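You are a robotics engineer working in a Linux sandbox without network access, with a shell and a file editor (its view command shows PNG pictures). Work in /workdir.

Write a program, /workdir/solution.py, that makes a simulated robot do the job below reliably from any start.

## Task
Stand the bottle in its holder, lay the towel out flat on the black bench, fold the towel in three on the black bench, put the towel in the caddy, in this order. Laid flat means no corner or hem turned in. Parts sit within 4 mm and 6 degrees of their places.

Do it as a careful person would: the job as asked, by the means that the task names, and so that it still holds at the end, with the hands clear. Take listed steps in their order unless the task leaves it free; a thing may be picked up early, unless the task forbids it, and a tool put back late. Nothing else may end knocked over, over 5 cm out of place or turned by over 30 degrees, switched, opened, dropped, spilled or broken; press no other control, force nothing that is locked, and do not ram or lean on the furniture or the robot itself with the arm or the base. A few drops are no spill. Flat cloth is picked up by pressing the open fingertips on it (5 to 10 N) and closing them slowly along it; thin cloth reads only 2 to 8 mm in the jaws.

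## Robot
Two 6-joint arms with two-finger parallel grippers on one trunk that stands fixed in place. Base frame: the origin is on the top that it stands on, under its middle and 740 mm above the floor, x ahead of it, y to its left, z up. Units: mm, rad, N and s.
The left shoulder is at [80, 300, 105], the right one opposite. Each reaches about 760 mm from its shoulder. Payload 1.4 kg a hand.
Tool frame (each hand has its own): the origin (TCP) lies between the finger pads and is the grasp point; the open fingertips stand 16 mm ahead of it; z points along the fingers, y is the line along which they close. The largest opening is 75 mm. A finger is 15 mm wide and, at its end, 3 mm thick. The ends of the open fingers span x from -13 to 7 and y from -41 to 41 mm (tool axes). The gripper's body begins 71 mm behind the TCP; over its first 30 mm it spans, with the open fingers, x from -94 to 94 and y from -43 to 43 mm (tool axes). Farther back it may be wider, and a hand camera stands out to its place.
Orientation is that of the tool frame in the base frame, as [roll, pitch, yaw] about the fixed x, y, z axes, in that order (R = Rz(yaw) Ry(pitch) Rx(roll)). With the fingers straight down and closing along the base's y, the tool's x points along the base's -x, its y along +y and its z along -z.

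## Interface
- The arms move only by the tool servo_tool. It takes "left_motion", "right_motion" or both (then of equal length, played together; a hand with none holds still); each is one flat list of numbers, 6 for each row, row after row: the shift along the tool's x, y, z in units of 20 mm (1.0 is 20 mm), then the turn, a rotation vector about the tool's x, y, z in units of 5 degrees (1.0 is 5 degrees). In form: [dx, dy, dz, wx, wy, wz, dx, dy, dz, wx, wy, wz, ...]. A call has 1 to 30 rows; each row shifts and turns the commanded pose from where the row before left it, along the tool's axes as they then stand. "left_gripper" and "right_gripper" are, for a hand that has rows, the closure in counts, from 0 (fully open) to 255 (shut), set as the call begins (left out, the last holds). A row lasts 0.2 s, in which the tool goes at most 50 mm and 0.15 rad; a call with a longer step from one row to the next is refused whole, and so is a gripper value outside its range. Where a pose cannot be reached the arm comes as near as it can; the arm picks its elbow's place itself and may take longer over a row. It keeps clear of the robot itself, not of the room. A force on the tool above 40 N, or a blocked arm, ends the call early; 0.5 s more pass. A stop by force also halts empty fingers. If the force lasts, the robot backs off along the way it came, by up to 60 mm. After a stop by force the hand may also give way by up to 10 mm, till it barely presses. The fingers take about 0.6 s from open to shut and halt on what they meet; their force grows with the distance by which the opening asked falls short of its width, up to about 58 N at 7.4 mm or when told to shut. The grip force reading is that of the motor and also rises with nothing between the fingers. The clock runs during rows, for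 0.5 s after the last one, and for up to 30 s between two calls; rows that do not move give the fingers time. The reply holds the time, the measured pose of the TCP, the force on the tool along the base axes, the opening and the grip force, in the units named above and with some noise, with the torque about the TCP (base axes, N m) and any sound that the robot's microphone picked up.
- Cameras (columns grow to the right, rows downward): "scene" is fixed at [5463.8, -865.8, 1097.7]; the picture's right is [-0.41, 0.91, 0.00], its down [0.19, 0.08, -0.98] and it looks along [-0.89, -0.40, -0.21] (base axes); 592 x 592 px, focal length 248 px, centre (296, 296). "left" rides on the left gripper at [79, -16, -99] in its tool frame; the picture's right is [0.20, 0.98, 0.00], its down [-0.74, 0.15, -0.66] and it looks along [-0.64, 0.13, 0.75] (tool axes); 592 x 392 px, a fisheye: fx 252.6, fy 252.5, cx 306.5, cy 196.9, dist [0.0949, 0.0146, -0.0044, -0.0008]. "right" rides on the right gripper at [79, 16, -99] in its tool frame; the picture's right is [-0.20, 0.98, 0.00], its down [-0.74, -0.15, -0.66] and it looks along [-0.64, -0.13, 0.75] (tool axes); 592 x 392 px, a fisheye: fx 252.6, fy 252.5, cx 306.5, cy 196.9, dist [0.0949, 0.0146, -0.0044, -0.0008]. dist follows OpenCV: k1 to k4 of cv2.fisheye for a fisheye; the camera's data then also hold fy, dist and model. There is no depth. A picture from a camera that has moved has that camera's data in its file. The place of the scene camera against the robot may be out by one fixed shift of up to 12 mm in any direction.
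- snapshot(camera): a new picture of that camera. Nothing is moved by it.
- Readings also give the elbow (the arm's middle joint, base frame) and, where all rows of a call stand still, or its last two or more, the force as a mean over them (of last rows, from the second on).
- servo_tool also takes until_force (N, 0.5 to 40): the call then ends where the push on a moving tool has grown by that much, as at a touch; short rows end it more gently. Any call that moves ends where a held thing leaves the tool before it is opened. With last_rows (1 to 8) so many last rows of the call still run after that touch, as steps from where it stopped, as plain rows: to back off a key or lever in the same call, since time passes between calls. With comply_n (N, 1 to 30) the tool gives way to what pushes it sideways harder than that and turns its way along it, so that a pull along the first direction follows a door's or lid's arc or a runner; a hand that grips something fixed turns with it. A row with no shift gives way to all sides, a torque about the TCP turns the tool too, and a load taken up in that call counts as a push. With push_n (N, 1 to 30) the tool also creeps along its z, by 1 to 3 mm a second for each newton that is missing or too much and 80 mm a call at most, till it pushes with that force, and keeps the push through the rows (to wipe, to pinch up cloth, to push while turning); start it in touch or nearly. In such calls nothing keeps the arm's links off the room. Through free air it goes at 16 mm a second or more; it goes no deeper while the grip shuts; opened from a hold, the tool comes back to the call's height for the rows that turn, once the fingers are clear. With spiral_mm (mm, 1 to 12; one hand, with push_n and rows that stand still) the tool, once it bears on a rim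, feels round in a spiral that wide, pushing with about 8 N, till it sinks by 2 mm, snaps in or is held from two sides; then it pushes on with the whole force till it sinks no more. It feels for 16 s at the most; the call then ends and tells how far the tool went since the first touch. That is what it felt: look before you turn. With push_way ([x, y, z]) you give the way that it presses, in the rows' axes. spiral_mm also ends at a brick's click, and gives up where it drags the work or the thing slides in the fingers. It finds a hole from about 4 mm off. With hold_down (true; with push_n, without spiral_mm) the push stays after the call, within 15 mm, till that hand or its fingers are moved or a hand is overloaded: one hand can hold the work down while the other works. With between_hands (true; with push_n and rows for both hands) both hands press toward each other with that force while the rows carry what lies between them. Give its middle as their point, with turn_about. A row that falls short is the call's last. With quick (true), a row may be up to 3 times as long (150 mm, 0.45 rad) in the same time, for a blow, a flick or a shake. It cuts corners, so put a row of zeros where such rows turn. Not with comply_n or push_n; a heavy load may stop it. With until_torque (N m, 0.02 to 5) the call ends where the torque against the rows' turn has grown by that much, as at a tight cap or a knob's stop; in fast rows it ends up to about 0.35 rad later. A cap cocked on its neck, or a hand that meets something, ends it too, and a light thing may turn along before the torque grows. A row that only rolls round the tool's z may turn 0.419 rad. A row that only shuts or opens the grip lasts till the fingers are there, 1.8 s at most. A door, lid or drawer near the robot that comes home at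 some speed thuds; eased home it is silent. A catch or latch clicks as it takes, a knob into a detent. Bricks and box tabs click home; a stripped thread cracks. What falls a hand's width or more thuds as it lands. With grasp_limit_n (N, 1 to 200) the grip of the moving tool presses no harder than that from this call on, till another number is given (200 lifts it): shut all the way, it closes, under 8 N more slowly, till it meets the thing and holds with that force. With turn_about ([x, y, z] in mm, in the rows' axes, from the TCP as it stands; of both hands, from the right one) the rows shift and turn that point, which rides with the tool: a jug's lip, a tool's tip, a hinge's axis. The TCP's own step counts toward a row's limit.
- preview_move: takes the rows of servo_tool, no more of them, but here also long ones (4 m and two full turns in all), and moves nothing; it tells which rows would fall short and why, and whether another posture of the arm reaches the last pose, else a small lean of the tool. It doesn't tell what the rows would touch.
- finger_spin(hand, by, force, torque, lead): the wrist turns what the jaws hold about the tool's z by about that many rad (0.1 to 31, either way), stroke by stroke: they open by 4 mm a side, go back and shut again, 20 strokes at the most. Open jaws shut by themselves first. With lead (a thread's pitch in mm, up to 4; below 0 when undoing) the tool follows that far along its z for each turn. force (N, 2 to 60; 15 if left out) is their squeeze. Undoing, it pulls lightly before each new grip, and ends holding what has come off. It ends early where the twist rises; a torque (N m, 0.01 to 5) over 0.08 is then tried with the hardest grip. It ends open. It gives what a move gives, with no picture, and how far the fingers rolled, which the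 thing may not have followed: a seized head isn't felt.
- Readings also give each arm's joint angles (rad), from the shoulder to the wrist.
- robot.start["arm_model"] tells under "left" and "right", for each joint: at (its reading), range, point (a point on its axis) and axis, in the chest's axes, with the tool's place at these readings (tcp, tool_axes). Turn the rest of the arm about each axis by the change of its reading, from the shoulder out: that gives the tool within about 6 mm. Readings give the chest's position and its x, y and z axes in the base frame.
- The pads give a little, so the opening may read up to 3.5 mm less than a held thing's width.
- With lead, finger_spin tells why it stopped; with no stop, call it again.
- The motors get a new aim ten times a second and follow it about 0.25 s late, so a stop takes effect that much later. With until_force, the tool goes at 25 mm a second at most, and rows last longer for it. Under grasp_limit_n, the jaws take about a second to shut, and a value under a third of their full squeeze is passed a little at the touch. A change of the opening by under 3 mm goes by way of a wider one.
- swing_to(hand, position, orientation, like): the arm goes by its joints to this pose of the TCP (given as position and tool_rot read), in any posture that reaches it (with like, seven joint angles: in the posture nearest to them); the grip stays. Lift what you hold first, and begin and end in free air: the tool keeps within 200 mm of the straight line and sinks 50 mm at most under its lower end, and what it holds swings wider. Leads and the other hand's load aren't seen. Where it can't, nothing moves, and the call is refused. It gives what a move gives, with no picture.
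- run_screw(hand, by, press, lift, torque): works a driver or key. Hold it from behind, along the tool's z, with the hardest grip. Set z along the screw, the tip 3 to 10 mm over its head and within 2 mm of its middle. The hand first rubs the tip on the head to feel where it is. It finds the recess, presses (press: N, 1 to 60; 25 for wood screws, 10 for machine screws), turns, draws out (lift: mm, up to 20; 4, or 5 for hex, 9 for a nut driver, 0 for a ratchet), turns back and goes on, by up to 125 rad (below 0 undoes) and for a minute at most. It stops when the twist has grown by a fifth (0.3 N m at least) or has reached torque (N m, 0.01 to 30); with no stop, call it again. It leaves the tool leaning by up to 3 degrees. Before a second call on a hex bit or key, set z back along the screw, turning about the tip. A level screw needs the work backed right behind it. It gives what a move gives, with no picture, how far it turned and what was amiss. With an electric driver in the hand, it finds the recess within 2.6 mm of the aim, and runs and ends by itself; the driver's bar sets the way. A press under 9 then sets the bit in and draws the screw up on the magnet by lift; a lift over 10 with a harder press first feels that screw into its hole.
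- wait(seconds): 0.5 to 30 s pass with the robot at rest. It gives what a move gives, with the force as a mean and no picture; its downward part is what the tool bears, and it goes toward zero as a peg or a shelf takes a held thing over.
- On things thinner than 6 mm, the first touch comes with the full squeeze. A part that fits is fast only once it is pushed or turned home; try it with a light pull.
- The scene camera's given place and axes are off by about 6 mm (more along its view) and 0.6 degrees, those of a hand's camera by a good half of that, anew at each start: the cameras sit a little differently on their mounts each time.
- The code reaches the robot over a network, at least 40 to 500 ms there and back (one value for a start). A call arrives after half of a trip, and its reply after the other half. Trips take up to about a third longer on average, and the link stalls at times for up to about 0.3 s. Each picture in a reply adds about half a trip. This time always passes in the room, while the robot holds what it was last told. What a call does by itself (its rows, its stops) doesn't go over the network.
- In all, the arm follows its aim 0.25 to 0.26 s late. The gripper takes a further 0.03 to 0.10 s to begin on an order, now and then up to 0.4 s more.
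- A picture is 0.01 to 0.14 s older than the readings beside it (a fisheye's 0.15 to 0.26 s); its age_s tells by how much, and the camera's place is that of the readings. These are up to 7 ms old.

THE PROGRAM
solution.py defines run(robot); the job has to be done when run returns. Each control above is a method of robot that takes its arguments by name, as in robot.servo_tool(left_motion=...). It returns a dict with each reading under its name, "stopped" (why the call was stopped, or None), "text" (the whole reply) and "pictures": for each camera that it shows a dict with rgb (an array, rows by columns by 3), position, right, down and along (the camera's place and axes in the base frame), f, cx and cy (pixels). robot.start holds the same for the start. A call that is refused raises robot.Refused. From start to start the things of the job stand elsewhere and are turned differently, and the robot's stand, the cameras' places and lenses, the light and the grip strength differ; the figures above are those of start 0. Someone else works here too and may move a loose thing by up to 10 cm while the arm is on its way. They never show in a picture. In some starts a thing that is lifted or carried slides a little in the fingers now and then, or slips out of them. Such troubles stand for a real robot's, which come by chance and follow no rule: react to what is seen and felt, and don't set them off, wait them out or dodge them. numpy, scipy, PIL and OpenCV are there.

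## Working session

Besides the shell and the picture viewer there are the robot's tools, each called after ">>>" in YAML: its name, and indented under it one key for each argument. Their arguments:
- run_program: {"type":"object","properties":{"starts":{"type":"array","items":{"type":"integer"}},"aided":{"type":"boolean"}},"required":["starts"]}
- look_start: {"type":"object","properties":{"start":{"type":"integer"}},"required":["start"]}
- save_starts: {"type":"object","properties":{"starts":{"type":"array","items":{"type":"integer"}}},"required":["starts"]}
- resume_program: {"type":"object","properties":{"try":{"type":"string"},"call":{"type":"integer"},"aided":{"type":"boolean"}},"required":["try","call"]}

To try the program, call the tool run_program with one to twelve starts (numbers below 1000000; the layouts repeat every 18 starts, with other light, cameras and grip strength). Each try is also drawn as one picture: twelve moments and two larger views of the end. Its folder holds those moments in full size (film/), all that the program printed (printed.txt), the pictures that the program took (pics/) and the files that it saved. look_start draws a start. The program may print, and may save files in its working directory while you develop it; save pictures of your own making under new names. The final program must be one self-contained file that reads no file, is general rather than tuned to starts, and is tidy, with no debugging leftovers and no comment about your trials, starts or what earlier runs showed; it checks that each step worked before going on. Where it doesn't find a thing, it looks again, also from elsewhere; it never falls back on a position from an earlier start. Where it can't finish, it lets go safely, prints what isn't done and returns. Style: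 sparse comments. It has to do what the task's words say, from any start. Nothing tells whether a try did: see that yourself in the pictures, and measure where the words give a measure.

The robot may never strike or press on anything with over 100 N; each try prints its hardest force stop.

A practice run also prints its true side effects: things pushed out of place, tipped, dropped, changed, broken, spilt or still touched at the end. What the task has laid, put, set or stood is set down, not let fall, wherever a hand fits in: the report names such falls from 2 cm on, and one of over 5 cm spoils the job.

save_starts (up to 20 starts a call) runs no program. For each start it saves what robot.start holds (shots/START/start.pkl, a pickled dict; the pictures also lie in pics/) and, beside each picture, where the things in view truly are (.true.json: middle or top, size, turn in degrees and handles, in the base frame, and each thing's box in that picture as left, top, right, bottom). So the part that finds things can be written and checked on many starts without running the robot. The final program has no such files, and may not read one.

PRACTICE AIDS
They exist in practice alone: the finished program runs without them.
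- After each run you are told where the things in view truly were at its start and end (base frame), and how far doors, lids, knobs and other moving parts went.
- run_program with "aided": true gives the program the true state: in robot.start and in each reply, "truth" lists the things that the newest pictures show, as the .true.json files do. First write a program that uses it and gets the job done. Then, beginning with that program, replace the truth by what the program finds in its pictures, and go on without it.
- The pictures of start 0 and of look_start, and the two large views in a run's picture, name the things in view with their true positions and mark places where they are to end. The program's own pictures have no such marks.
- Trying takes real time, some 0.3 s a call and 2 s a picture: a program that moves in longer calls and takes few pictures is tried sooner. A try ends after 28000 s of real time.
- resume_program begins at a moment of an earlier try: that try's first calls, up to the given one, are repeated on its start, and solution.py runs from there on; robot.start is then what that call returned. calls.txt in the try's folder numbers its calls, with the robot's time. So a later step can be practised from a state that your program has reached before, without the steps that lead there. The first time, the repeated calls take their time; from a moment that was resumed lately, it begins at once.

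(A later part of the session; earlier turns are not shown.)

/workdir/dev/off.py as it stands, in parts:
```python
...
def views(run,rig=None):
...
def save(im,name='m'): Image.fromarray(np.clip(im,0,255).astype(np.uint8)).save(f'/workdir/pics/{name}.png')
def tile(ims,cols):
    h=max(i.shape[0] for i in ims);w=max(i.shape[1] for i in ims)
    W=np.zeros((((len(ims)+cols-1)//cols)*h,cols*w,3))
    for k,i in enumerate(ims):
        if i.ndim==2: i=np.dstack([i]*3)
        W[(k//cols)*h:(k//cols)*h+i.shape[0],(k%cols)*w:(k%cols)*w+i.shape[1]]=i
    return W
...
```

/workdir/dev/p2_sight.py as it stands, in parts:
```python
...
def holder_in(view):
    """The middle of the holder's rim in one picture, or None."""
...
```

```bash
cd /workdir/dev; cat p3_bottle.py p4_cloth.py
```

```text
# ---------------------------------------------------------------- the work place

class Site:
    """What is known of the bench: its front edge, the holder, and which hand serves the caddy."""

    def __init__(self, rig):
        self.views = survey(rig)
        self.front = bench_front(self.views)
        self.home = np.array([min(self.front - TOWEL / 2 - 6, 305), 0])
        self.holder = find_holder(self.views)
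        if self.holder is None:
            self.find_holder(rig)
        self.main, self.helper = HANDS if self.holder[1] > 0 else HANDS[::-1]

    def find_holder(self, rig):
        for view in look_round(rig, (OVER_SIDE, OVER_MIDDLE)):
            holder = holder_in(view)
            if holder is not None:
                self.holder = holder[:2]
                return view
        raise Trouble("the holder is not to be seen")


def other(hand):
    return HANDS[1 - HANDS.index(hand)]


def look_from(rig, hand, posture):
    if rig.pose(other(hand))[0][1] * SIDE[hand] > -330 or min(rig.pose(h)[0][2] for h in HANDS) < 200:
        rig.swing({other(hand): ASIDE, hand: PARKED})
    rig.swing({hand: posture}, {hand: 0}, still=2)
    return rig.look(hand)


def look_round(rig, postures, hands=HANDS):
    """Views from these postures, then from others near them."""
    for shift in (0, 0.4, -0.4):
        for posture in postures:
            for hand in hands:
                yield look_from(rig, hand, posture + [shift, 0, 0, 0, 0, 0])
    rig.swing({hand: ASIDE for hand in HANDS})


def backed(pose, distance):
    return pose[0] - pose[1][:, 2] * distance, pose[1]


def raised(pose, height):
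    return pose[0] + UP * height, pose[1]


def eased(arm, pose, toward=None):
    """The pose, leant as far as the wrist needs: toward a direction, or else away from the arm's base."""
    for lean in range(0, 80, 3):
        leant = pose[0], tipped(pose[1], pose[0][:2] - arm.base if toward is None else toward, lean * DEG)
        if arm.solve(leant, margin=0.08) is not None:
            return leant
    if toward is None:
        raise Trouble("a place is out of reach")
    return eased(arm, (pose[0], tipped(pose[1], toward, 20 * DEG)))


def circling(arm, a, b):
    """Poses from a to b that keep to an arc round the arm's base."""
    ra, rb = a[0][:2] - arm.base, b[0][:2] - arm.base
    sweep = heading(rb) - heading(ra)
    back = turn(-UP * sweep)
    level = at(arm.base, 0) + back @ (b[0] - at(arm.base, 0)), back @ b[1]
    poses = []
    for t in np.linspace(0, 1, int(abs(sweep) / 0.25) + 2)[1:]:
        (point, R), on = between(a, level, t), turn(UP * sweep * t)
        poses.append((at(arm.base, 0) + on @ (point - at(arm.base, 0)), on @ R))
    return poses


# ---------------------------------------------------------------- the bottle

GRIP_HEIGHT, CARRY_HEIGHT = 65.0, 74.0


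def bottle_grip(foot, yaw, lean):
    R = facing(yaw, lean)
    return foot + UP * GRIP_HEIGHT + R @ TIP, R


def choose_grip(rig, hand, foot, room):
    """A (yaw, lean) from which this hand can take the standing bottle, or None."""
    arm, options = rig.arms[hand], []
    for lean in (30, 20):
        for swerve in range(-75, 76, 15):
            grip = heading(foot[:2] - arm.base) + swerve * DEG, lean * DEG
            pose = bottle_grip(foot, *grip)
            route = [backed(pose, 100), raised(pose, CARRY_HEIGHT), pose]
            joints = [arm.solve(p) for p in route]
            if all(q is not None for q in joints):
                gap = min(map(arm.mast_gap, joints))
                if gap > room:
                    options.append((abs(swerve) + 3 * abs(lean - 30) + 3 * max(0, 50 - gap), grip, route))
    for slack in (16, 6):
        for _, grip, route in sorted(options, key=lambda option: option[0])[:14]:
            if rig.clear({hand: route}, slack):
                return grip
    return None


class Held:
    """The bottle in a hand; foot and axis are in the tool's axes, from the fingertips."""

    def __init__(self, rig, hand, foot, axis):
        self.rig, self.hand = rig, hand
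        tip, R = rig.pose(hand)
        self.foot, self.axis = R.T @ (foot - tip), R.T @ axis

    def check(self):
        """Measure how the bottle sits in the fingers now."""
        if not 34 < self.rig.width(self.hand) < 46:
            raise Trouble("the bottle is not in the fingers")
        view = self.rig.look(self.hand)
        tip, R = self.rig.pose(self.hand)
        axis, side = R @ self.axis, R[:, 1]
        ahead, still = np.cross(side, axis), np.zeros(3)
        for doubt in (1, 2.5):
            bottle = Bottle(view, tip + R @ self.foot, axis,
                            [np.r_[ahead * 4 * doubt, still], np.r_[axis * 5 * doubt, still], np.r_[side * 2, still],
                             np.r_[-ahead * 6.5, ahead * 0.1] * doubt, np.r_[-side * 1.3, side * 0.02]])
            if bottle.strength > 0.42:
                self.foot, self.axis = R.T @ (bottle.foot - tip), R.T @ bottle.axis
                return view
        raise Trouble("the bottle is not seen in the fingers")

    def where(self):
        tip, R = self.rig.pose(self.hand)
        return tip + R @ self.foot

    def pose(self, foot, yaw=None):
        """The hand's pose that has the bottle upright with its foot there."""
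        R = self.rig.pose(self.hand)[1]
        R = turn(np.cross(R @ self.axis, UP) / np.sinc(np.arccos(min(1, R[2] @ self.axis)) / np.pi)) @ R
        if yaw is not None:
            R = turn(UP * wrapped(yaw + np.pi / 2 - heading(R[:, 1]))) @ R
        return foot - R @ self.foot, R

    def carry(self, place):
        rig, hand, arm = self.rig, self.hand, self.rig.arms[self.hand]
        rig.anchor([hand])
        lifted = eased(arm, self.pose(at(self.where(), CARRY_HEIGHT)))
        over = eased(arm, self.pose(at(place, CARRY_HEIGHT), heading(place - arm.base)))
        rig.move({hand: [lifted]}, 20)
        rig.settle({hand: lifted}, 8)
        rig.move({hand: circling(arm, lifted, over)}, still=1)
        return self.check()

    def lower(self, place, heights):
        for height in heights:
            self.rig.move({self.hand: [self.pose(at(place, height))]}, 10, still=1, exact=True)

    def release(self):
        rig, hand = self.rig, self.hand
        rig.grip({hand: 66})
        away = backed(rig.pose(hand), 100)
        rig.move({hand: [backed(rig.pose(hand), 30), eased(rig.arms[hand], away)]}, 20, still=1)
        rig.grip({hand: OPENING}, 2)
        return rig.look(hand)


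def take_bottle(rig, hand, foot, grip):
    """Close in on the bottle, looking at it on the way. Gives None if it has gone elsewhere."""
    rig.swing({hand: rig.arms[hand].solve(backed(bottle_grip(foot, *grip), 100))}, {hand: OPENING}, still=2)
    for distance, allowed in ((45, 15), (20, 8)):
        bottle = standing_bottle(rig.look(hand), foot[2], foot)
        if bottle is None or norm(bottle.foot[:2] - foot[:2]) > allowed:
            rig.move({hand: [backed(bottle_grip(foot, *grip), 100)]})
            return None, bottle
        foot = at(bottle.foot, foot[2])
        rig.move({hand: [backed(bottle_grip(foot, *grip), distance)]}, 20, still=1, exact=distance < 45)
    pose = bottle_grip(foot, *grip)
    rig.move({hand: [pose]}, 10, still=1, exact=True)
    rig.settle({hand: pose}, 3)
    rig.grip({hand: 0}, 6, grasp_limit_n=35)
    held = Held(rig, hand, foot, UP)
    held.check()
    return held, bottle


def free_spot(rig, site, near, hands):
    """A bare place on the bench that these hands reach."""
    spots = grid(140, site.front - 70, -340, 341, 10.0).reshape(-1, 3)[:, :2]
    reach = np.array([norm(spots - rig.arms[hand].base) for hand in hands])
    cloth = towel_points(site.views)
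    gap = norm(spots[:, None] - cloth[::max(1, len(cloth) // 500)]).min(1) if len(cloth) else np.full(len(spots), 99.0)
    fine = (reach.min(0) > 250) & (reach.max(0) < 530) & (norm(spots) > 230) & (gap > 45)
    if not fine.any():
        raise Trouble("there is no free place on the bench")
    cost = norm(spots - near[:2]) + 0.5 * reach.max(0) + 8 * np.maximum(0, 90 - gap)
    return spots[fine][np.argmin(cost[fine])]


def set_down(held, place):
    held.carry(place)
    held.lower(place, (25, 8, -1))
    for _ in range(2):
        if held.where()[2] > 2:
            held.lower(place, [-2])
    return standing_bottle(held.release(), 0, place)


def insert(rig, site, held):
    for _ in range(4):
        holder = holder_in(held.carry(site.holder))
        if holder is None:
            raise Trouble("the holder is not where it was")
        moved, site.holder = norm(holder[:2] - site.holder), holder[:2]
        if moved > 15:
            continue
        rim = holder[2]
        held.lower(holder, (rim + 16, rim + 6))
        rig.settle({held.hand: held.pose(at(holder, rim + 4))}, 2)
        held.lower(holder, (rim - 14, rim - RIM + FLOOR - 2))
        if held.where()[2] < rim - 20:
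            held.lower(holder, [rim - RIM + FLOOR - 2])
            held.check()
        if held.where()[2] < rim - RIM + FLOOR + 5:
            return standing_bottle(held.release(), FLOOR, holder)
    raise Trouble("the bottle does not go into the holder")


def locate_bottle(rig, site):
    site.views = []
    for view in look_round(rig, (OVER_MIDDLE, OVER_SIDE), (site.main, site.helper)):
        site.views.append(view)
        holder, bottle = holder_in(view), standing_bottle(view)
        if holder is not None:
            site.holder = holder[:2]
        if bottle is not None:
            return bottle.foot[:2]
    raise Trouble("the bottle is not to be seen")


def stand_bottle(rig, site):
    place = find_bottle(site.views)
    for _ in range(10):
        held = None
        try:
            if place is None:
                place = locate_bottle(rig, site)
            if norm(place - site.holder) < 8:
                return
            foot = at(place, 0)
            for hand, room in ((site.main, 35), (site.helper, 5), (site.main, 5)):
                rig.swing({hand: PARKED if rig.pose(hand)[0][2] > 200 else rig.aim(hand), other(hand): ASIDE})
                grip = choose_grip(rig, hand, foot, room)
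                if grip:
                    break
            else:
                raise Trouble("the bottle is out of reach")
            note("grip", hand, np.array(grip) / DEG, foot)
            held, seen = take_bottle(rig, hand, foot, grip)
            if held and hand == site.main:
                seen = insert(rig, site, held)
            elif held:
                seen = set_down(held, free_spot(rig, site, place, HANDS))
            place = None if seen is None else seen.foot[:2]
            note("seen", place, site.holder)
        except Trouble as trouble:
            print("bottle:", trouble)
            place = None
            let_go(rig, site, held)
    raise Trouble("the bottle is not in its holder")


def let_go(rig, site, held=None):
    """Put down what the hands hold and lift them clear."""
    for _ in range(2):
        try:
            if held and 34 < rig.width(held.hand) < 46:
                set_down(held, free_spot(rig, site, held.where(), [held.hand]))
            elif rig.laden:
                lower_towel(rig, site)
        except Trouble as trouble:
            print("letting go:", trouble)
    rig.grip({hand: 60 for hand in HANDS})
    rig.laden.clear()
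    for _ in range(2):
        for hand in sorted(HANDS, key=lambda hand: -SIDE[hand] * rig.pose(hand)[0][1]):
            try:
                withdraw(rig, hand)
            except Trouble as trouble:
                print("letting go:", trouble)


def withdraw(rig, hand):
    pose = rig.pose(hand)
    if pose[0][2] < 130:
        point = backed(pose, 40)[0]
        rig.move({hand: [eased(rig.arms[hand], (at(point, z), pose[1])) for z in (point[2], 140)]}, 20)
    rig.swing({hand: ASIDE})


# ---------------------------------------------------------------- handling cloth

def hover(rig, spots, height, width):
    """Bring the fingertips over these (place, tool axes)."""
    rig.swing({hand: rig.arms[hand].solve(eased(rig.arms[hand], (at(p, height), R))) for hand, (p, R) in spots.items()},
              dict.fromkeys(spots, width), still=1)


def approachable(rig, spots, height, slack):
    """Whether the hands can come down on these (place, tool axes) from a height."""
    try:
        return rig.clear({hand: [eased(rig.arms[hand], (at(p, height), R)), (at(p, 5), R)]
                          for hand, (p, R) in spots.items()}, slack)
    except Trouble:
        return False


def press(rig, spots, newtons, strokes=None, height=0):
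    """Set the fingertips down at these (place, tool axes), then draw them through the strokes' shifts."""
    rig.move({hand: [(at(p, height + 18), R)] for hand, (p, R) in spots.items()}, 20, still=1)
    aims = {hand: p + np.clip(p - rig.pose(hand)[0][:2], -8, 8) for hand, (p, R) in spots.items()}
    down = rig.plan({hand: [(at(aims[hand], height - 1), R)] for hand, (_, R) in spots.items()}, 10)
    along = down and rig.plan({hand: [(at(aims[hand] + shift, height - 1), R) for shift in (strokes[hand] if strokes else [0])]
                               for hand, (_, R) in spots.items()}, 7, {hand: down[hand][-1] for hand in spots})
    if not along:
        raise Trouble("a place on the towel is out of reach")
    rig.play({hand: down[hand] + [rig.arms[hand].pushing(q, -UP * newtons[hand]) for q in down[hand][-1:] * 2 + along[hand]]
              for hand in spots}, still=1)


def lift_off(rig, hands, height=45):
    """Take the push off without sliding, and rise."""
    poses = {hand: rig.pose(hand) for hand in hands}
    rig.move({hand: [raised(pose, 4), eased(rig.arms[hand], (at(pose[0], height), pose[1]))]
              for hand, pose in poses.items()}, 20)


def holding(rig, hand):
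    return 0.25 < rig.width(hand) < 20


def check_hold(rig):
    if not all(holding(rig, hand) for hand in rig.laden):
        raise Trouble("the towel is not in the fingers")


def pinch(rig, spots, height=0):
    press(rig, spots, dict.fromkeys(spots, 7), height=height)
    rig.grip(dict.fromkeys(spots, 0), 8, grasp_limit_n=200)
    rig.laden = set(spots)
    note("pinched", [rig.width(hand) for hand in spots])
    check_hold(rig)


def release(rig, width):
    rig.grip(dict.fromkeys(rig.laden, width))
    rig.laden = set()


def lower_towel(rig, site):
    """Bring the pinched towel back over the free bench and down onto it."""
    poses = {hand: rig.pose(hand) for hand in rig.laden}
    for hand, (point, R) in poses.items():
        if point[1] * SIDE[hand] > 300 and point[2] > 35:
            arm = rig.arms[hand]
            place = arm.base + unit(point[:2] - arm.base) * max(300, norm(point[:2] - arm.base))
            up = eased(arm, (at(place, HANG_HEIGHT), R))
            back = eased(arm, (at(site.home, HANG_HEIGHT), turn(UP * (heading(site.home - arm.base) - heading(place - arm.base))) @ R))
            rig.move({hand: [up] + circling(arm, up, back)})
            poses[hand] = back
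    if max(point[2] for point, _ in poses.values()) > 35:
        places = {hand: np.clip(point[:2], [190, -190], [min(site.front - 170, 330), 190]) for hand, (point, _) in poses.items()}
        rig.move({hand: [eased(rig.arms[hand], (at(places[hand], 25), R))] for hand, (_, R) in poses.items()}, 24)
    rig.laden = set()


def see_towel(rig, site):
    """The towel from above, with more views for as long as a part of it is hidden."""
    rig.swing(dict.fromkeys(HANDS, OVERVIEW), dict.fromkeys(HANDS, 0), still=2)
    site.views = [rig.look(hand) for hand in HANDS]
    rig.laden = {view.hand for view in site.views if holding(rig, view.hand) and red_in_fingers(view)}
    if rig.laden:
        raise Trouble("the towel clings to the fingers")
    towel, more = Towel(site.views), look_round(rig, [OVER_MIDDLE])
    while not towel.whole() and len(site.views) < 8:
        site.views.append(next(more))
        towel = Towel(site.views)
    tw(rig, 'look'); mark(rig, 'look')
    if towel.area < 0.08:
        raise Trouble("the towel is not to be seen on the bench")
    return towel


def work_axes(arm, place, yaw, lean):
    """Tool axes about this heading for work at a place on the bench, or None."""
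    for swerve in (0, 15, -15, 35, -35):
        for leant in (lean, min(33, lean + 10), max(3, lean - 7)):
            R = facing(yaw + swerve * DEG, leant * DEG)
            joints = [arm.solve((at(place, z), R), margin=0.06) for z in (0, 25)]
            if all(q is not None for q in joints) and norm(place - arm.base) > 160 + leant and arm.mast_gap(joints[0]) > 8:
                return R
    return None


class Corner:
    """A corner of the towel, and how a hand pinches the hem beside it."""

    def __init__(self, tip, outward, toward):
        self.tip, self.outward, self.axes = tip, outward, None
        side = np.sign(left_of(-outward) @ toward)
        self.along, self.inward = (way(heading(-outward) + k * side * 45 * DEG) for k in (1, -1))
        self.yaw = heading(toward) + np.clip(wrapped(heading(self.along) - heading(toward)), -0.3, 0.3)

    def place(self):
        return self.tip + 14 * self.along + 8 * self.inward


def spots_of(corners):
    return {hand: (corner.place(), corner.axes) for hand, corner in corners.items()}


def hem_grips(rig, ends):
    """For the two (tip, outward) ends of a hem, each hand's Corner; None if the hands cannot take them."""
    ends = sorted(ends, key=lambda end: -end[0][1])
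    span = ends[1][0] - ends[0][0]
    if abs(span[1]) < 0.45 * norm(span):
        return None
    corners = {hand: Corner(*end, span * SIDE[hand]) for hand, end in zip(HANDS, ends)}
    least = np.interp(norm(span) - 28, [100, 150, 210, 265], [29, 22, 14, 7])
    for more in ((0, 0), (6, 6), (-6, 12), (12, -6), (12, 12), (20, 20)):
        for (hand, corner), extra in zip(corners.items(), more):
            corner.axes = work_axes(rig.arms[hand], corner.place(), corner.yaw, min(33, least + extra))
        if all(corner.axes is not None for corner in corners.values()) and approachable(rig, spots_of(corners), 70, 8):
            return corners
    return None


def take_hem(rig, corners, within=35):
    """Pinch a hem at both ends, after a close look at each."""
    hover(rig, spots_of(corners), 70, 40)
    for hand, corner in corners.items():
        tip = Towel([rig.look(hand)]).tip_near(corner.tip, corner.outward, within)
        note("corner", hand, corner.tip, tip)
        if tip is None:
            raise Trouble("the towel's corner is not where it was")
        corner.tip = tip
    pinch(rig, spots_of(corners))


def within_reach(rig, hand, place):
    for centre, room in ((rig.arms[hand].base, 175), (0, 125)):
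        place = centre + unit(place - centre) * max(room, norm(place - centre))
    return place


def hands_for(place):
    return HANDS if place[1] > 0 else HANDS[::-1]


def stroke(rig, tracks, newtons):
    """Draw shut fingers over the towel, each hand along its places. Tells whether the arms had room for it."""
    starts, ends, shifts = {}, {}, {}
    for hand, places in tracks.items():
        arm, places = rig.arms[hand], np.array([within_reach(rig, hand, place) for place in places])
        apart = np.array(tracks.get(other(hand), 3 * places - 2 * arm.base)) - places
        radial = heading(places.mean(0) - arm.base)
        yaw = radial + np.clip(wrapped(heading(apart.mean(0)) - radial), -1, 1)
        lean = np.clip(norm(places - arm.base).min() - 170, 3, np.interp(norm(apart).min(), [130, 270], [28, 10]))
        R = eased(arm, (at(max(places, key=lambda p: norm(p - arm.base)), 18), facing(yaw, lean * DEG)))[1]
        starts[hand], ends[hand] = ((p - R[:2, 0] * min(5, lean / 2), R) for p in places[[0, -1]])
        shifts[hand] = places[1:] - places[0]
    if not (approachable(rig, starts, 50, 6) and approachable(rig, ends, 20, 3)):
        return False
    hover(rig, starts, 50, 0)
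    press(rig, starts, newtons, shifts)
    note("stroked", {hand: (np.array(tracks[hand]).round().astype(int).tolist(), rig.pose(hand)[0]) for hand in tracks})
    lift_off(rig, tracks)
    return True
```

```bash
cd /workdir/dev; cat p5_flat.py p6_fold.py
```

```text
# ---------------------------------------------------------------- laying the towel flat

def pair(x, half, z, lean, tilt=0.0):
    """Both hands' poses on a hem that runs across the bench; tilt swings the fingertips ahead."""
    return {hand: (np.array([x, SIDE[hand] * half, z]),
                   tipped(facing(-SIDE[hand] * 90 * DEG, lean * DEG), way(0), tilt * DEG)) for hand in HANDS}


def move_pair(rig, poses, pace=30, still=0):
    rig.move({hand: [eased(rig.arms[hand], pose[hand]) for pose in poses] for hand in HANDS}, pace, still=still)


def pull_taut(rig, x):
    """Raise the pinched hem and part the hands until it holds them back. Gives half their distance."""
    reached = min(norm(rig.pose("left")[0] - rig.pose("right")[0]) / 2, 130)
    move_pair(rig, [{hand: raised(rig.pose(hand), 25) for hand in HANDS},
                    pair(x, reached, 70, np.interp(reached, [60, 110], [32, 18]))], 20)
    for half in [half for half in (103, 118, 133, 148) if half > reached + 5]:
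        move_pair(rig, [pair(x, half, 70, 18)], 10, still=2)
        reached = (rig.pose("left")[0][1] - rig.pose("right")[0][1]) / 2
        if reached < half - 8:
            break
    check_hold(rig)
    return reached


def flipped_stance(rig, x, half, least):
    """The (lean, tilt) that best keeps a hem from curling back when the towel is laid other side up."""
    for tilt in (32, 24, 16):
        for lean in (max(least, 8 + tilt / 3), max(least, 28)):
            if rig.clear({hand: [pair(x - back, half, 10, lean, tilt)[hand] for back in (0, 20)] for hand in HANDS}, 3):
                return lean, tilt
    return least, 0


def spread(rig, site, corners):
    """Hang the towel taut from one hem and lay it down, trailing toward the robot."""
    take_hem(rig, corners)
    left, right = corners["left"], corners["right"]
    flipped = left_of(right.tip - left.tip) @ (left.inward + right.inward) < 0
    x, near = np.clip((left.tip[0] + right.tip[0]) / 2, 240, 380), np.clip(site.front - 285, 152, 175)
    half, run = pull_taut(rig, x) + 4, min(375, site.front + 20 - near)
    lean, tilt = np.interp(half, [80, 100, 135], [26, 18, 7]), 0
    if flipped:
        lean, tilt = flipped_stance(rig, near, half - 7, lean)
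    move_pair(rig, [pair((x + near + run) / 2, half, 190, lean + 5), pair(near + run, half, 315, lean)], still=2)
    path = [(run, 0, np.interp(run, [265, 380], [240, 295])), (265, 0, 240), (140, 0, 130), (30, 4, 25), (0, 7, 8)]
    move_pair(rig, [pair(near + ahead, half - slack, z, lean, tilt) for ahead, slack, z in path], 24, still=1)
    note("laid", "flipped" if flipped else "straight", round(half), round(lean), tilt); tw(rig, 'laid')
    release(rig, 16 if tilt else 36)
    if tilt:
        move_pair(rig, [pair(near - 20, half - 7, 10, lean, tilt)], 10)
    lift_off(rig, HANDS, 110)


def wipe_out(rig, sheet, gap):
    """Wipe a turned-over hem outward, along the weave, while the other hand holds the towel."""
    parts = sheet.axes @ gap.inward
    k = int(abs(parts[1]) > 2 * abs(parts[0]))
    into = sheet.axes[k] * np.sign(parts[k])
    line = np.clip(sheet.local(gap.edge), 11 - sheet.half, sheet.half - 11)
    line[k] = -np.sign(parts[k]) * sheet.half[k]
    rim = sheet.point(line)
    start = rim + into * max((gap.edge + gap.inward * (gap.depth - 6) - rim) @ into, 28)
    aside = -sheet.axes[1 - k] * np.sign(line[1 - k])
    for offset in (0, 40, 80):
        for distance in (230, 270):
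            held = rim + into * distance + aside * offset
            for hand in hands_for(1.5 * start - held):
                if stroke(rig, {hand: [start, rim - into * 25], other(hand): [held, held]}, {hand: 1.5, other(hand): 7}):
                    return
    raise Trouble("an edge of the towel is out of reach")


def flatten(rig, gap):
    """Open the fingers on the towel: the inner one holds it while the outer one sweeps a raised edge down."""
    place, opening = gap.edge + gap.inward * (gap.depth + 6), 2 * gap.depth + 12
    for hand in hands_for(place):
        arm = rig.arms[hand]
        radial = heading(place - arm.base)
        R = work_axes(arm, place, radial + wrapped(heading(gap.inward) + np.pi / 2 - radial, np.pi), 4)
        if R is None:
            continue
        spots = {hand: (place, tipped(R, -gap.inward, 4 * DEG))}
        if approachable(rig, spots, 50, 10):
            hover(rig, spots, 50, 0)
            press(rig, spots, {hand: 4})
            point, R = arm.pose(rig.aim(hand))
            rig.move({hand: [(point - at(gap.inward, 0) * opening * 0.6, R)]}, 20, {hand: opening}, still=1)
            return lift_off(rig, [hand])
    raise Trouble("an edge of the towel is out of reach")


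def nudge(rig, gap):
    """Draw a corner inward, so that a tip beneath it springs out."""
    for hand in hands_for(gap.edge):
        if stroke(rig, {hand: [gap.edge + 26 * gap.inward, gap.edge + 62 * gap.inward]}, {hand: 2}):
            return
    raise Trouble("a corner of the towel is out of reach")


def drag(rig, towel, centre):
    """Draw the towel by its leading side toward this place."""
    points = PLANE[shrunk(towel.mask, 18)][::50, :2]
    for ahead in (60, 0, -60) if len(points) else ():
        start = points[np.argmin(norm(points - towel.centre - unit(centre - towel.centre) * ahead))]
        for hand in hands_for(start):
            if stroke(rig, {hand: [start, start + centre - towel.centre]}, {hand: 2}):
                return
    raise Trouble("the towel is out of reach")


def slide(rig, towel, centre, angle):
    """Slide the towel's middle to this place with both hands, turning it by the angle."""
    shift, steps = centre - towel.centre, np.linspace(0, 1, 2 + int(abs(angle) / 0.3))
    room = PLANE[shrunk(towel.mask, 28)][::20, :2] - towel.centre
    for ahead in (50 * unit(shift)[0] * (abs(angle) < 0.5), 0, 50) if len(room) else ():
        tracks = {}
        for hand in HANDS:
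            grip = room[np.argmin(norm(room - [ahead, 0] - SIDE[hand] * 110 * way(np.pi / 2 - angle / 2)))]
            tracks[hand] = np.array([towel.centre + shift * t + turn(UP * angle * t)[:2, :2] @ grip for t in steps])
            tracks[hand][-1] += 6 * unit(tracks[hand][-1] - tracks[hand][-2])
        if stroke(rig, tracks, dict.fromkeys(HANDS, 2)):
            return
    drag(rig, towel, centre)


def misplaced(rig, site, sheet, slack=0):
    room = min(norm(corner - rig.arms[hand].base) for hand, corner in zip(HANDS, sheet.corners))
    beyond = sheet.towel.outline[:, 0].max() - min(site.front + 1, 500)
    return max(162 - room, beyond, abs(sheet.yaw) / DEG - 9, abs(sheet.centre[1]) - 40) > slack


def open_out(rig, site, towel):
    """Lay a crumpled towel out from its best hem, or bring it where the hands have room."""
    hems = towel.hems()[:8]
    for quality, *ends in hems:
        if quality < 0.5 * hems[0][0] and norm(towel.centre - site.home) > 40:
            break
        corners = hem_grips(rig, [(towel.outline[i], outward) for _, i, outward in ends])
        if corners:
            return spread(rig, site, corners)
    note("drag", towel.centre)
    drag(rig, towel, site.home)


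def lay_anew(rig, site, sheet):
    """Lay a mostly open towel again from a sound hem, turning that to the far side if need be. Tells whether it did."""
    near, right, far, left = map(sheet.worst, range(4))
    note("sides", np.array([near, right, far, left]))
    if min(near, far) > 45 and min(left, right) < 0.6 * min(near, far):
        angle = (np.pi / 2 if right < left else -np.pi / 2) - sheet.yaw
        slide(rig, sheet.towel, np.minimum(site.home, [site.front - 175, 0]), angle)
        return False
    corners = hem_grips(rig, [sheet.tip(k) for k in ((0, 1) if far > max(45, near) else (2, 3))])
    if corners:
        spread(rig, site, corners)
    else:
        slide(rig, sheet.towel, site.home, -sheet.yaw)
    return bool(corners)


class Smoothing:
    """What has been tried on the towel's faults since it was last laid, and what is left to try."""

    def __init__(self):
        self.treated, self.slides, self.given_up = [], 0, False

    def failures(self, sheet, gap):
        return sum(norm(gap.edge - sheet.centre - place) < 50 and gap.depth > 0.7 * before for place, before in self.treated)

    def remedy(self, sheet, gap, rolled):
        """The next thing to do about a fault, or None. The hem that was held curls up, the trailing one under."""
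        near = sheet.local(gap.edge)[0] < -50
        if gap.depth < 20:
            remedies = ["flatten", "flatten", "nudge", "wipe"] if near else ["flatten", "nudge", "nudge", "wipe"]
        else:
            remedies = ["wipe", "wipe"] if near and (rolled or gap.depth < 38) else []
        return (remedies[self.failures(sheet, gap):] + [None])[0]

    def choose(self, sheet):
        """The (remedy, fault) to try next; (None, None) if the towel is flat, and no remedy if it has to be laid anew."""
        faults = sheet.faults()
        rolled = [gap for gap in faults if gap.depth > 20 and gap.inward @ sheet.axes[0] > 0.9]
        options = [(self.remedy(sheet, gap, rolled), gap) for gap in rolled + faults]
        options = [(remedy, gap) for remedy, gap in options if remedy or gap.depth > 11]
        return min(options, key=lambda option: option[0] != "wipe" and option[0] is not None, default=(None, None))


def lay_flat(rig, site):
    smoothing = Smoothing()
    for _ in range(ROUNDS):
        try:
            towel = see_towel(rig, site)
            if towel.area < 0.6:
                smoothing = Smoothing()
                note("ACT open")
                open_out(rig, site, towel)
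                continue
            sheet = Sheet(towel)
            remedy, gap = smoothing.choose(sheet)
            if gap and not remedy:
                note("ACT again", round(gap.depth))
                if lay_anew(rig, site, sheet):
                    smoothing = Smoothing()
            elif smoothing.slides < 3 and misplaced(rig, site, sheet, 15 if gap else 0):
                smoothing.slides += 1
                note("ACT slide", sheet.centre, round(sheet.yaw / DEG))
                slide(rig, towel, site.home + towel.centre - sheet.centre, -sheet.yaw)
            elif gap:
                note("ACT", remedy, round(gap.depth), gap.edge)
                smoothing.treated.append((gap.edge - sheet.centre, gap.depth))
                if remedy == "wipe":
                    wipe_out(rig, sheet, gap)
                else:
                    (flatten if remedy == "flatten" else nudge)(rig, gap)
            else:
                note("ACT flat")
                return towel
        except Trouble as trouble:
            print("laying the towel out:", trouble)
            let_go(rig, site)
    raise Trouble("the towel does not lie flat")


# ---------------------------------------------------------------- folding and stowing

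HANG_HEIGHT = 345.0
DEPTHS = [(280, 305), (186, 218), (88, 120)]  # of the towel when flat, folded once and folded twice


def folded(towel, times):
    """The towel as a Sheet if it lies neatly, folded so many times; else None."""
    least, most = DEPTHS[times]
    depth = towel.area * TOWEL
    sheet = Sheet(towel, depth) if least < depth < most else None
    note("folded", times, round(depth), sheet and round(sheet.misfit, 1))
    return sheet if sheet and sheet.misfit < 12 else None


def edge_shift(view, corner, toward, along):
    """How far the towel's edge beside a corner has moved this way."""
    close = Towel([view])
    offsets = close.outline[~close.hidden] - corner if close.found else np.zeros((0, 2))
    shifts = offsets[(abs(offsets @ along - 50) < 30) & (abs(offsets @ toward) < 40)] @ toward
    note("shift", len(shifts), len(shifts) and round(np.median(shifts), 1))
    return np.median(shifts) if len(shifts) > 20 else -12


def fold_over(rig, site, sheet, away):
    """Carry the near hem two thirds across the towel, or the far hem back onto the fold."""
    ends, opposite = ((0, 1), (3, 2))[::1 if away else -1]
    short, tilt, height = (146, 34, 10) if away else (42, 42, 14)
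    corners = hem_grips(rig, [sheet.tip(k) for k in ends])
    if not corners:
        return slide(rig, sheet.towel, site.home + sheet.axes[0] * (TOWEL / 2 - sheet.half[0]), -sheet.yaw)
    take_hem(rig, corners, 22)
    toward, starts = sheet.axes[0] * (1 if away else -1), {hand: rig.pose(hand)[0][:2] for hand in HANDS}
    goals = {hand: sheet.meeting(k) + 16 * corners[hand].along - toward * short for hand, k in zip(HANDS, opposite)}

    def arc(hand, t, beyond=0):
        place = starts[hand] + (goals[hand] - starts[hand]) * (1 - np.cos(t * np.pi)) / 2 + toward * beyond
        R = tipped(tipped(corners[hand].axes, corners[hand].along, 12 * DEG * t), -toward, tilt * DEG * max(0, 2 * t - 1))
        return eased(rig.arms[hand], (at(place, 65 * abs(np.sin(t * np.pi)) ** 0.8 + height * t), R))

    rig.move({hand: [arc(hand, k / 8) for k in (1, 2, 3, 4)] for hand in HANDS}, 20, still=2)
    check_hold(rig)
    for hand, k in zip(HANDS, opposite):
        goals[hand] = goals[hand] + toward * edge_shift(rig.look(hand), sheet.meeting(k), toward, corners[hand].along)
    rig.move({hand: [arc(hand, k / 8) for k in (5, 6, 7, 8)] for hand in HANDS}, 20, still=1)
    rig.settle({hand: arc(hand, 1) for hand in HANDS}, 4)
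    note("over", [rig.pose(hand)[0] - arc(hand, 1)[0] for hand in HANDS], [rig.pose(hand)[1][0, 2].round(2) for hand in HANDS]); tw(rig, 'over')
    release(rig, 16)
    rig.move({hand: [raised(arc(hand, 1, 48), 3)] for hand in HANDS}, 12)
    lift_off(rig, HANDS, 90)


def fold(rig, site, towel, times):
    """Bring the towel to so many folds, from one fewer."""
    for _ in range(4):
        sheet = folded(towel, times - 1)
        if not sheet:
            break
        try:
            note("ACT fold", times)
            fold_over(rig, site, sheet, times == 1)
        except Trouble as trouble:
            print("folding:", trouble)
            let_go(rig, site)
        towel = see_towel(rig, site)
        if folded(towel, times):
            return towel
    raise Trouble("the towel is not neatly folded")


def find_caddy(rig, site):
    views = []
    for view in look_round(rig, [OVER_SIDE], [site.main]):
        holder = holder_in(view)
        if holder is not None:
            views.append(view)
            site.holder, caddy = holder[:2], Caddy(views, holder[:2])
            note("caddy", caddy.bay, round(caddy.yaw / DEG, 1), round(caddy.strength, 3))
            if caddy.strength > 0.04:
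                return caddy
    raise Trouble("the caddy is not to be seen")


def hanging(rig, hand, place, z, body, tilt=0):
    """The hand's pose on the end of a strip that runs from it toward body."""
    R = facing(heading(body) + SIDE[hand] * np.pi / 2)
    return eased(rig.arms[hand], (at(place, z), tipped(R, body, tilt * DEG)), body)


def take_strip(rig, hand, strip):
    """Pinch the folded towel at one end, through all layers, and lift it till it hangs."""
    body = -SIDE[hand] * strip.axes[1]
    place = strip.centre - body * (TOWEL / 2 - 12)
    R = hanging(rig, hand, place, 0, body)[1]
    hover(rig, {hand: (place, R)}, 80, 50)
    close = Towel([rig.look(hand)])
    if not close.found:
        raise Trouble("the towel is not where it was")
    along, across = ((close.outline - place) @ axis for axis in (body, left_of(body)))
    end, sides = along[(abs(across) < 25) & (along < 60)], across[(along > 5) & (along < 45)]
    note("end", len(end) and np.median(end), len(sides) and (sides.min(), sides.max()))
    if not (len(end) and len(sides)) or abs(np.median(end) + 12) > 12 or abs(sides.min() + sides.max()) > 24:
        raise Trouble("the towel is not where it was")
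    place = place + body * (np.median(end) + 12) + left_of(body) * (sides.min() + sides.max()) / 2
    pinch(rig, {hand: (place, R)}, 3)
    route = [hanging(rig, hand, place + body * ahead, z, body, tilt)
             for ahead, z, tilt in ((0, 30, 0), (35, 120, 20), (85, 240, 42), (115, HANG_HEIGHT, 52))]
    rig.move({hand: route}, 24, still=2)
    check_hold(rig)
    return route[-1]


def lay_in(rig, site, caddy, pose):
    """Carry the hanging strip over the caddy's large bay and lay it in, far end first."""
    hand, body = site.main, way(wrapped(caddy.yaw, np.pi))
    over = hanging(rig, hand, caddy.bay + body * 108, HANG_HEIGHT, body, 52)
    rig.move({hand: circling(rig.arms[hand], pose, over)}, 24, still=5)
    check_hold(rig)
    tw(rig, 'hang'); mark(rig, 'hang')
    holder = holder_in(rig.look(hand))
    note("holder", holder, caddy.holder)
    if holder is not None and norm(holder[:2] - caddy.holder) > 15:
        raise Trouble("the caddy is not where it was")
    path = ((108, 310, 52), (102, 275, 48), (68, 240, 42), (12, 185, 32), (-44, 120, 20), (-94, 60, 10), (-122, 18, 0))
    route = [hanging(rig, hand, caddy.bay + body * ahead, z, body, tilt) for ahead, z, tilt in path]
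    rig.move({hand: route[:1]}, 15, still=1, exact=True)
    note("aim", route[0][0], rig.pose(hand)[0]); tw(rig, 'aim')
    rig.move({hand: route[1:]}, 18, still=1)
    note("end", route[-1][0], rig.pose(hand)[0]); tw(rig, 'in')
    release(rig, 22)
    lift_off(rig, [hand], 130)


def in_caddy(rig, site):
    """Whether the folded towel lies on the floor of the caddy's large bay."""
    caddy = find_caddy(rig, site)
    view = caddy.views[-1]
    body = way(caddy.yaw)
    red = np.vstack(blobs((redness(blur(view.rgb, 0.7)) > 0.36) & view.free, 200) + [np.zeros((0, 2))])
    points = (view.ground(red, FLOOR + 8)[:, :2] - caddy.bay) @ np.array([body, left_of(body)]).T
    points = points[(abs(points) < [260, 150]).all(1)]
    if len(points) < 500:
        return False
    low, high = np.percentile(points, [0.2, 99.8], 0)
    note("bay", low, high); tw(rig, 'look'); mark(rig, 'bay')
    return bool((np.maximum(-low, high) < [176, 82]).all() and (high - low > [255, 70]).all() and high[1] - low[1] < 135)


def stow(rig, site, towel):
    """Put the folded towel into the caddy."""
    for _ in range(4):
        strip = folded(towel, 2)
        if not strip:
            raise Trouble("the towel has come unfolded")
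        try:
            note("ACT stow")
            caddy = find_caddy(rig, site)
            lay_in(rig, site, caddy, take_strip(rig, site.main, strip))
        except Trouble as trouble:
            print("stowing:", trouble)
            let_go(rig, site)
        if in_caddy(rig, site):
            return
        towel = see_towel(rig, site)
    raise Trouble("the towel is not in the caddy")
```

```bash
cd /workdir/dev; cat off.py seq.py acts.sh nt.sh mk.sh; cat ../runs/046_start17/notes.txt | cut -c1-260; ls ../runs/046_start17
```

```text
import pickle,sys,glob,os,json
from PIL import Image
exec(open('/workdir/dev/p1_core.py').read())
for _f in sorted(glob.glob('/workdir/dev/p[2-9]_*.py')): exec(open(_f).read())
exec(open('/workdir/dev/devlib.py').read())
def rdir(run): return glob.glob(f'/workdir/runs/{run}')[0]
def load(run,call=None,light=False):
    d=rdir(run); call=call or max(int(f.split('_')[-1][:-4]) for f in glob.glob(d+'/state_*.pkl'))
    return _load(f'{d}/state_{call}.pkl',None,light)
def log(run): return pickle.load(open(rdir(run)+'/log.pkl','rb'))
def views(run,rig=None):
    rig=rig or load(run); L=log(run); out=[]; now=L[0][2]
    for i,(n,k,r) in enumerate(L):
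        if n=='snapshot':
            h=k['camera']
            if h in HANDS and h+'_joint angles' in now:
                v=View(r['pictures'][h],h,rig.arms[h],np.array(now[h+'_joint angles'])[JOINTS],now[h+'_gripper_width']); v.truth=r.get('truth'); v.i=i; v.width=now[h+'_gripper_width']; out.append(v)
        elif 'left_position' in r: now=r
    return out
def save(im,name='m'): Image.fromarray(np.clip(im,0,255).astype(np.uint8)).save(f'/workdir/pics/{name}.png')
def tile(ims,cols):
    h=max(i.shape[0] for i in ims);w=max(i.shape[1] for i in ims)
    W=np.zeros((((len(ims)+cols-1)//cols)*h,cols*w,3))
    for k,i in enumerate(ims):
        if i.ndim==2: i=np.dstack([i]*3)
        W[(k//cols)*h:(k//cols)*h+i.shape[0],(k%cols)*w:(k%cols)*w+i.shape[1]]=i
    return W
def topdown(v,x0=60,x1=480,y0=-230,y1=230,step=0.5,z=1.0,truth=True):
    G=grid(x0,x1,y0,y1,step,z); im=np.ascontiguousarray(v.sample(v.rgb,G)[::-1,::-1]).clip(0,255).astype(np.uint8)
    px=lambda p:(int((y1-step-p[1])/step),int((x1-step-p[0])/step))
    for t in (getattr(v,'truth',None) or []) if truth else []:
        for c in t.get('own_corners',[]): cv2.circle(im,px(c),3,(0,255,0),1)
    return im
def fused(V,x0=60,x1=500,y0=-220,y1=220,step=0.8,gain=1.25):
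    G=grid(x0,x1,y0,y1,step,1.5); t=0;W=0
    for v in V:
        w=(v.sample(shrunk(v.free,3),G)+1e-4)*(400*v.eye[2]/np.sum((G-v.eye)**2,2))**6; t=t+v.sample(v.rgb,G)*w[...,None]; W=W+w
    im=np.ascontiguousarray((gain*t/W[...,None])[::-1,::-1]).clip(0,255).astype(np.uint8)
    return im,(lambda p:(int((y1-step-p[1])/step),int((x1-step-p[0])/step)))
def overviews(run):
    V=views(run); return [(a,b) for a,b in zip(V,V[1:]) if b.i==a.i+1 and a.hand=='left' and b.hand=='right' and abs(a.read-OVERVIEW).max()<0.1 and abs(b.read-OVERVIEW).max()<0.1]
def label(im,t): cv2.putText(im,str(t),(4,14),0,0.5,(255,255,255)); return im
def runs(r): return sorted((os.path.basename(d) for d in glob.glob(f'/workdir/runs/{r}_start*')),key=lambda s:int(s.split('start')[1]))
# seq.py step cols RUN_startN[:slice] ... : every look with the action that followed
from off import *
import re
ims=[]
for run in sys.argv[3:]:
    run,_,rng=run.partition(':'); txt=open(rdir(run)+'/notes.txt').read()
    acts={int(m[1]):m[2] for m in re.finditer(r'#(\d+) t=\S+ (?:ACT )?((?<=ACT ).*|DONE)',txt)}
    calls=[int(m[1]) for m in re.finditer(r'#(\d+) t=\S+ MARK look',txt)]
    for c in eval(f'calls[{rng or ":"}]'):
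        try: o=load(run,c,light=True).site.views
        except Exception as e: print(run,c,e); continue
        T=Towel(o); im,px=fused(o,90,490,-200,200,float(sys.argv[1]))
        if 0.28<T.area<0.75 and acts.get(c,'').split()[:1] in (['fold'],['stow'],[]):
            S=Sheet(T,T.area*TOWEL); cv2.polylines(im,[np.array([px(c) for c in S.corners])],True,(0,200,0),1); cv2.putText(im,f'{T.area*TOWEL:.0f} m{S.misfit:.0f}',px(S.centre+[0,30]),0,0.45,(255,255,0))
        elif T.area>0.6:
            S=Sheet(T); cv2.polylines(im,[np.array([px(c) for c in S.corners])],True,(0,200,0),1); done=[]
            for d,e,w in S.faults():
                if d>4 and all(norm(e-q)>70 for q in done): done.append(e); cv2.putText(im,f'{d:.0f}',px(e+unit(S.centre-e)*35+[0,8]),0,0.45,(255,255,0))
        ims.append(label(im,f"{run.split('start')[1]} #{c} "+' '.join(acts.get(c,'').split()[:2])))
save(tile(ims,int(sys.argv[2])))
for d in $(ls -d /workdir/runs/$1_start* | sort -t t -k3 -n); do echo "${d##*start}: $(grep -E 'ACT|look TOWEL|DONE' $d/notes.txt | sed -E 's/.*TOWEL.*open 0?\.?([0-9.]+) top.*/(\1)/; s/.*ACT ([a-z]+) ?([0-9]*).*/\1\2/; s/.*DONE/DONE/' | tr '\n' ' ')"; done
# nt.sh RUN "starts" pattern
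for s in $2; do echo "== $s"; grep -E "$3" /workdir/runs/$1_start$s/notes.txt | sed 's/array//g; s/np.float64//g; s/  */ /g' | cut -c1-${4:-200}; done
cd /workdir/dev; cat p[1-9]_*.py devlib.py "$@" > ../solution.py; python3 -m py_compile ../solution.py; date
from 045_start17 164 look
#167 t=307.0 look TOWEL [[156, -148, 13], [152, 146, 16], [436, 156, 10], [443, -135, 12]] open 0.99 top 16.0
#167 t=307.0 MARK look
#167 t=307.0 ACT flat
#167 t=307.0 folded 0 291 3.9
#167 t=307.0 ACT fold 1
#171 t=315.2 corner left [149.4 144.2] [158.6 145.1]
#172 t=315.2 corner right [ 153.3 -144. ] [ 158.3 -142.1]
#175 t=321.5 pinched [1.6, 1.8]
#177 t=324.3 shift 62 -3.0
#178 t=324.3 shift 61 -2.1
#179 t=327.3 over [array([ 1.3, -1.4,  0.1]), array([ 2.5,  2.8, -0.2])] [np.float64(-0.5), np.float64(-0.52)]
#179 t=327.3 over TOWEL [[306, -140, 14], [293, 152, 18], [424, 163, 10], [435, -128, 12]] open 0.69 top 25.0
#185 t=338.6 look TOWEL [[315, -137, 2], [308, 155, 3], [425, 162, 10], [436, -128, 12]] open 0.7 top 12.0
#185 t=338.6 MARK look
#185 t=338.6 folded 1 205 2.0
#185 t=338.6 folded 1 205 2.0
#185 t=338.6 ACT fold 2
#189 t=346.6 corner left [427.2 156.7] [427.2 152.7]
#190 t=346.6 corner right [ 435.6 -128. ] [ 433. -126.]
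#193 t=352.9 pinched [1.9, 1.8]
#195 t=355.6 shift 60 -9.8
#196 t=355.6 shift 60 -9.5
#199 t=360.5 over [array([ 0.4, -2.3,  1.7]), array([-0.3,  3.5,  1.1])] [np.float64(0.64), np.float64(0.61)]
#199 t=360.5 over TOWEL [[332, -135, 3], [315, 154, 3], [272, 159, 16], [275, -125, 25]] open 0.35 top 28.0
#206 t=372.5 look TOWEL [[309, -145, 2], [309, 149, 3], [229, 152, 12], [224, -129, 7]] open 0.35 top 19.0
#206 t=372.5 MARK look
#206 t=372.5 folded 2 99 4.7
#206 t=372.5 folded 2 99 4.7
#206 t=372.5 ACT stow
#222 t=403.4 Traceback (most recent call last):
  File "solution.py", line 1870, in run
    try: go(rig)
         ~~^^^^^
  File "solution.py", line 1884, in go
    stow(rig,site,towel)
    ~~~~^^^^^^^^^^^^^^^^
  File "solution.py", line 1799, in stow
    if in_caddy(rig, site):
       ~~~~~~~~^^^^^^^^^^^
  File "solution.py", line 1773, in in_caddy
    caddy = find_caddy(rig, site)
  File "solution.py", line 1718, in find_caddy
    raise Trouble("the caddy is not to be seen")
<run_path>.Trouble: the caddy is not to be seen

#222 t=403.4 MARK end
#222 t=403.4 real time in calls 215
calls.txt
film
film.png
log.pkl
notes.txt
pics
printed.txt
solution.py
state_167.pkl
state_185.pkl
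state_206.pkl
state_222.pkl
```

```bash
cd /workdir/dev; ls ../runs/046_start17/pics; cat > q.py <<'E'
from off import *
V=views('046_start17')
for v in V[-6:]: print(v.i,v.hand,holder_in(v))
save(tile([v.rgb for v in V[-6:]],3))
E
python3 q.py; python3 seq.py 1.1 4 046_start17; cp ../pics/m.png ../pics/m1.png; python3 q.py >/dev/null
```

```text
197_right.json
197_right.png
199_left.json
199_left.png
200_right.json
200_right.png
205_left.json
205_left.png
206_right.json
206_right.png
211_left.json
211_left.png
212_right.json
212_right.png
219_left.json
219_left.png
220_right.json
220_right.png
224_left.json
224_left.png
225_right.json
225_right.png
231_left.json
231_left.png
232_right.json
232_right.png
242_left.json
242_left.png
243_right.json
243_right.png
246_left.json
246_left.png
248_left.json
248_left.png
250_left.json
250_left.png
255_left.json
255_left.png
257_left.json
257_left.png
259_left.json
259_left.png
45 left None
47 left None
49 left None
53 left None
55 left None
57 left None
```

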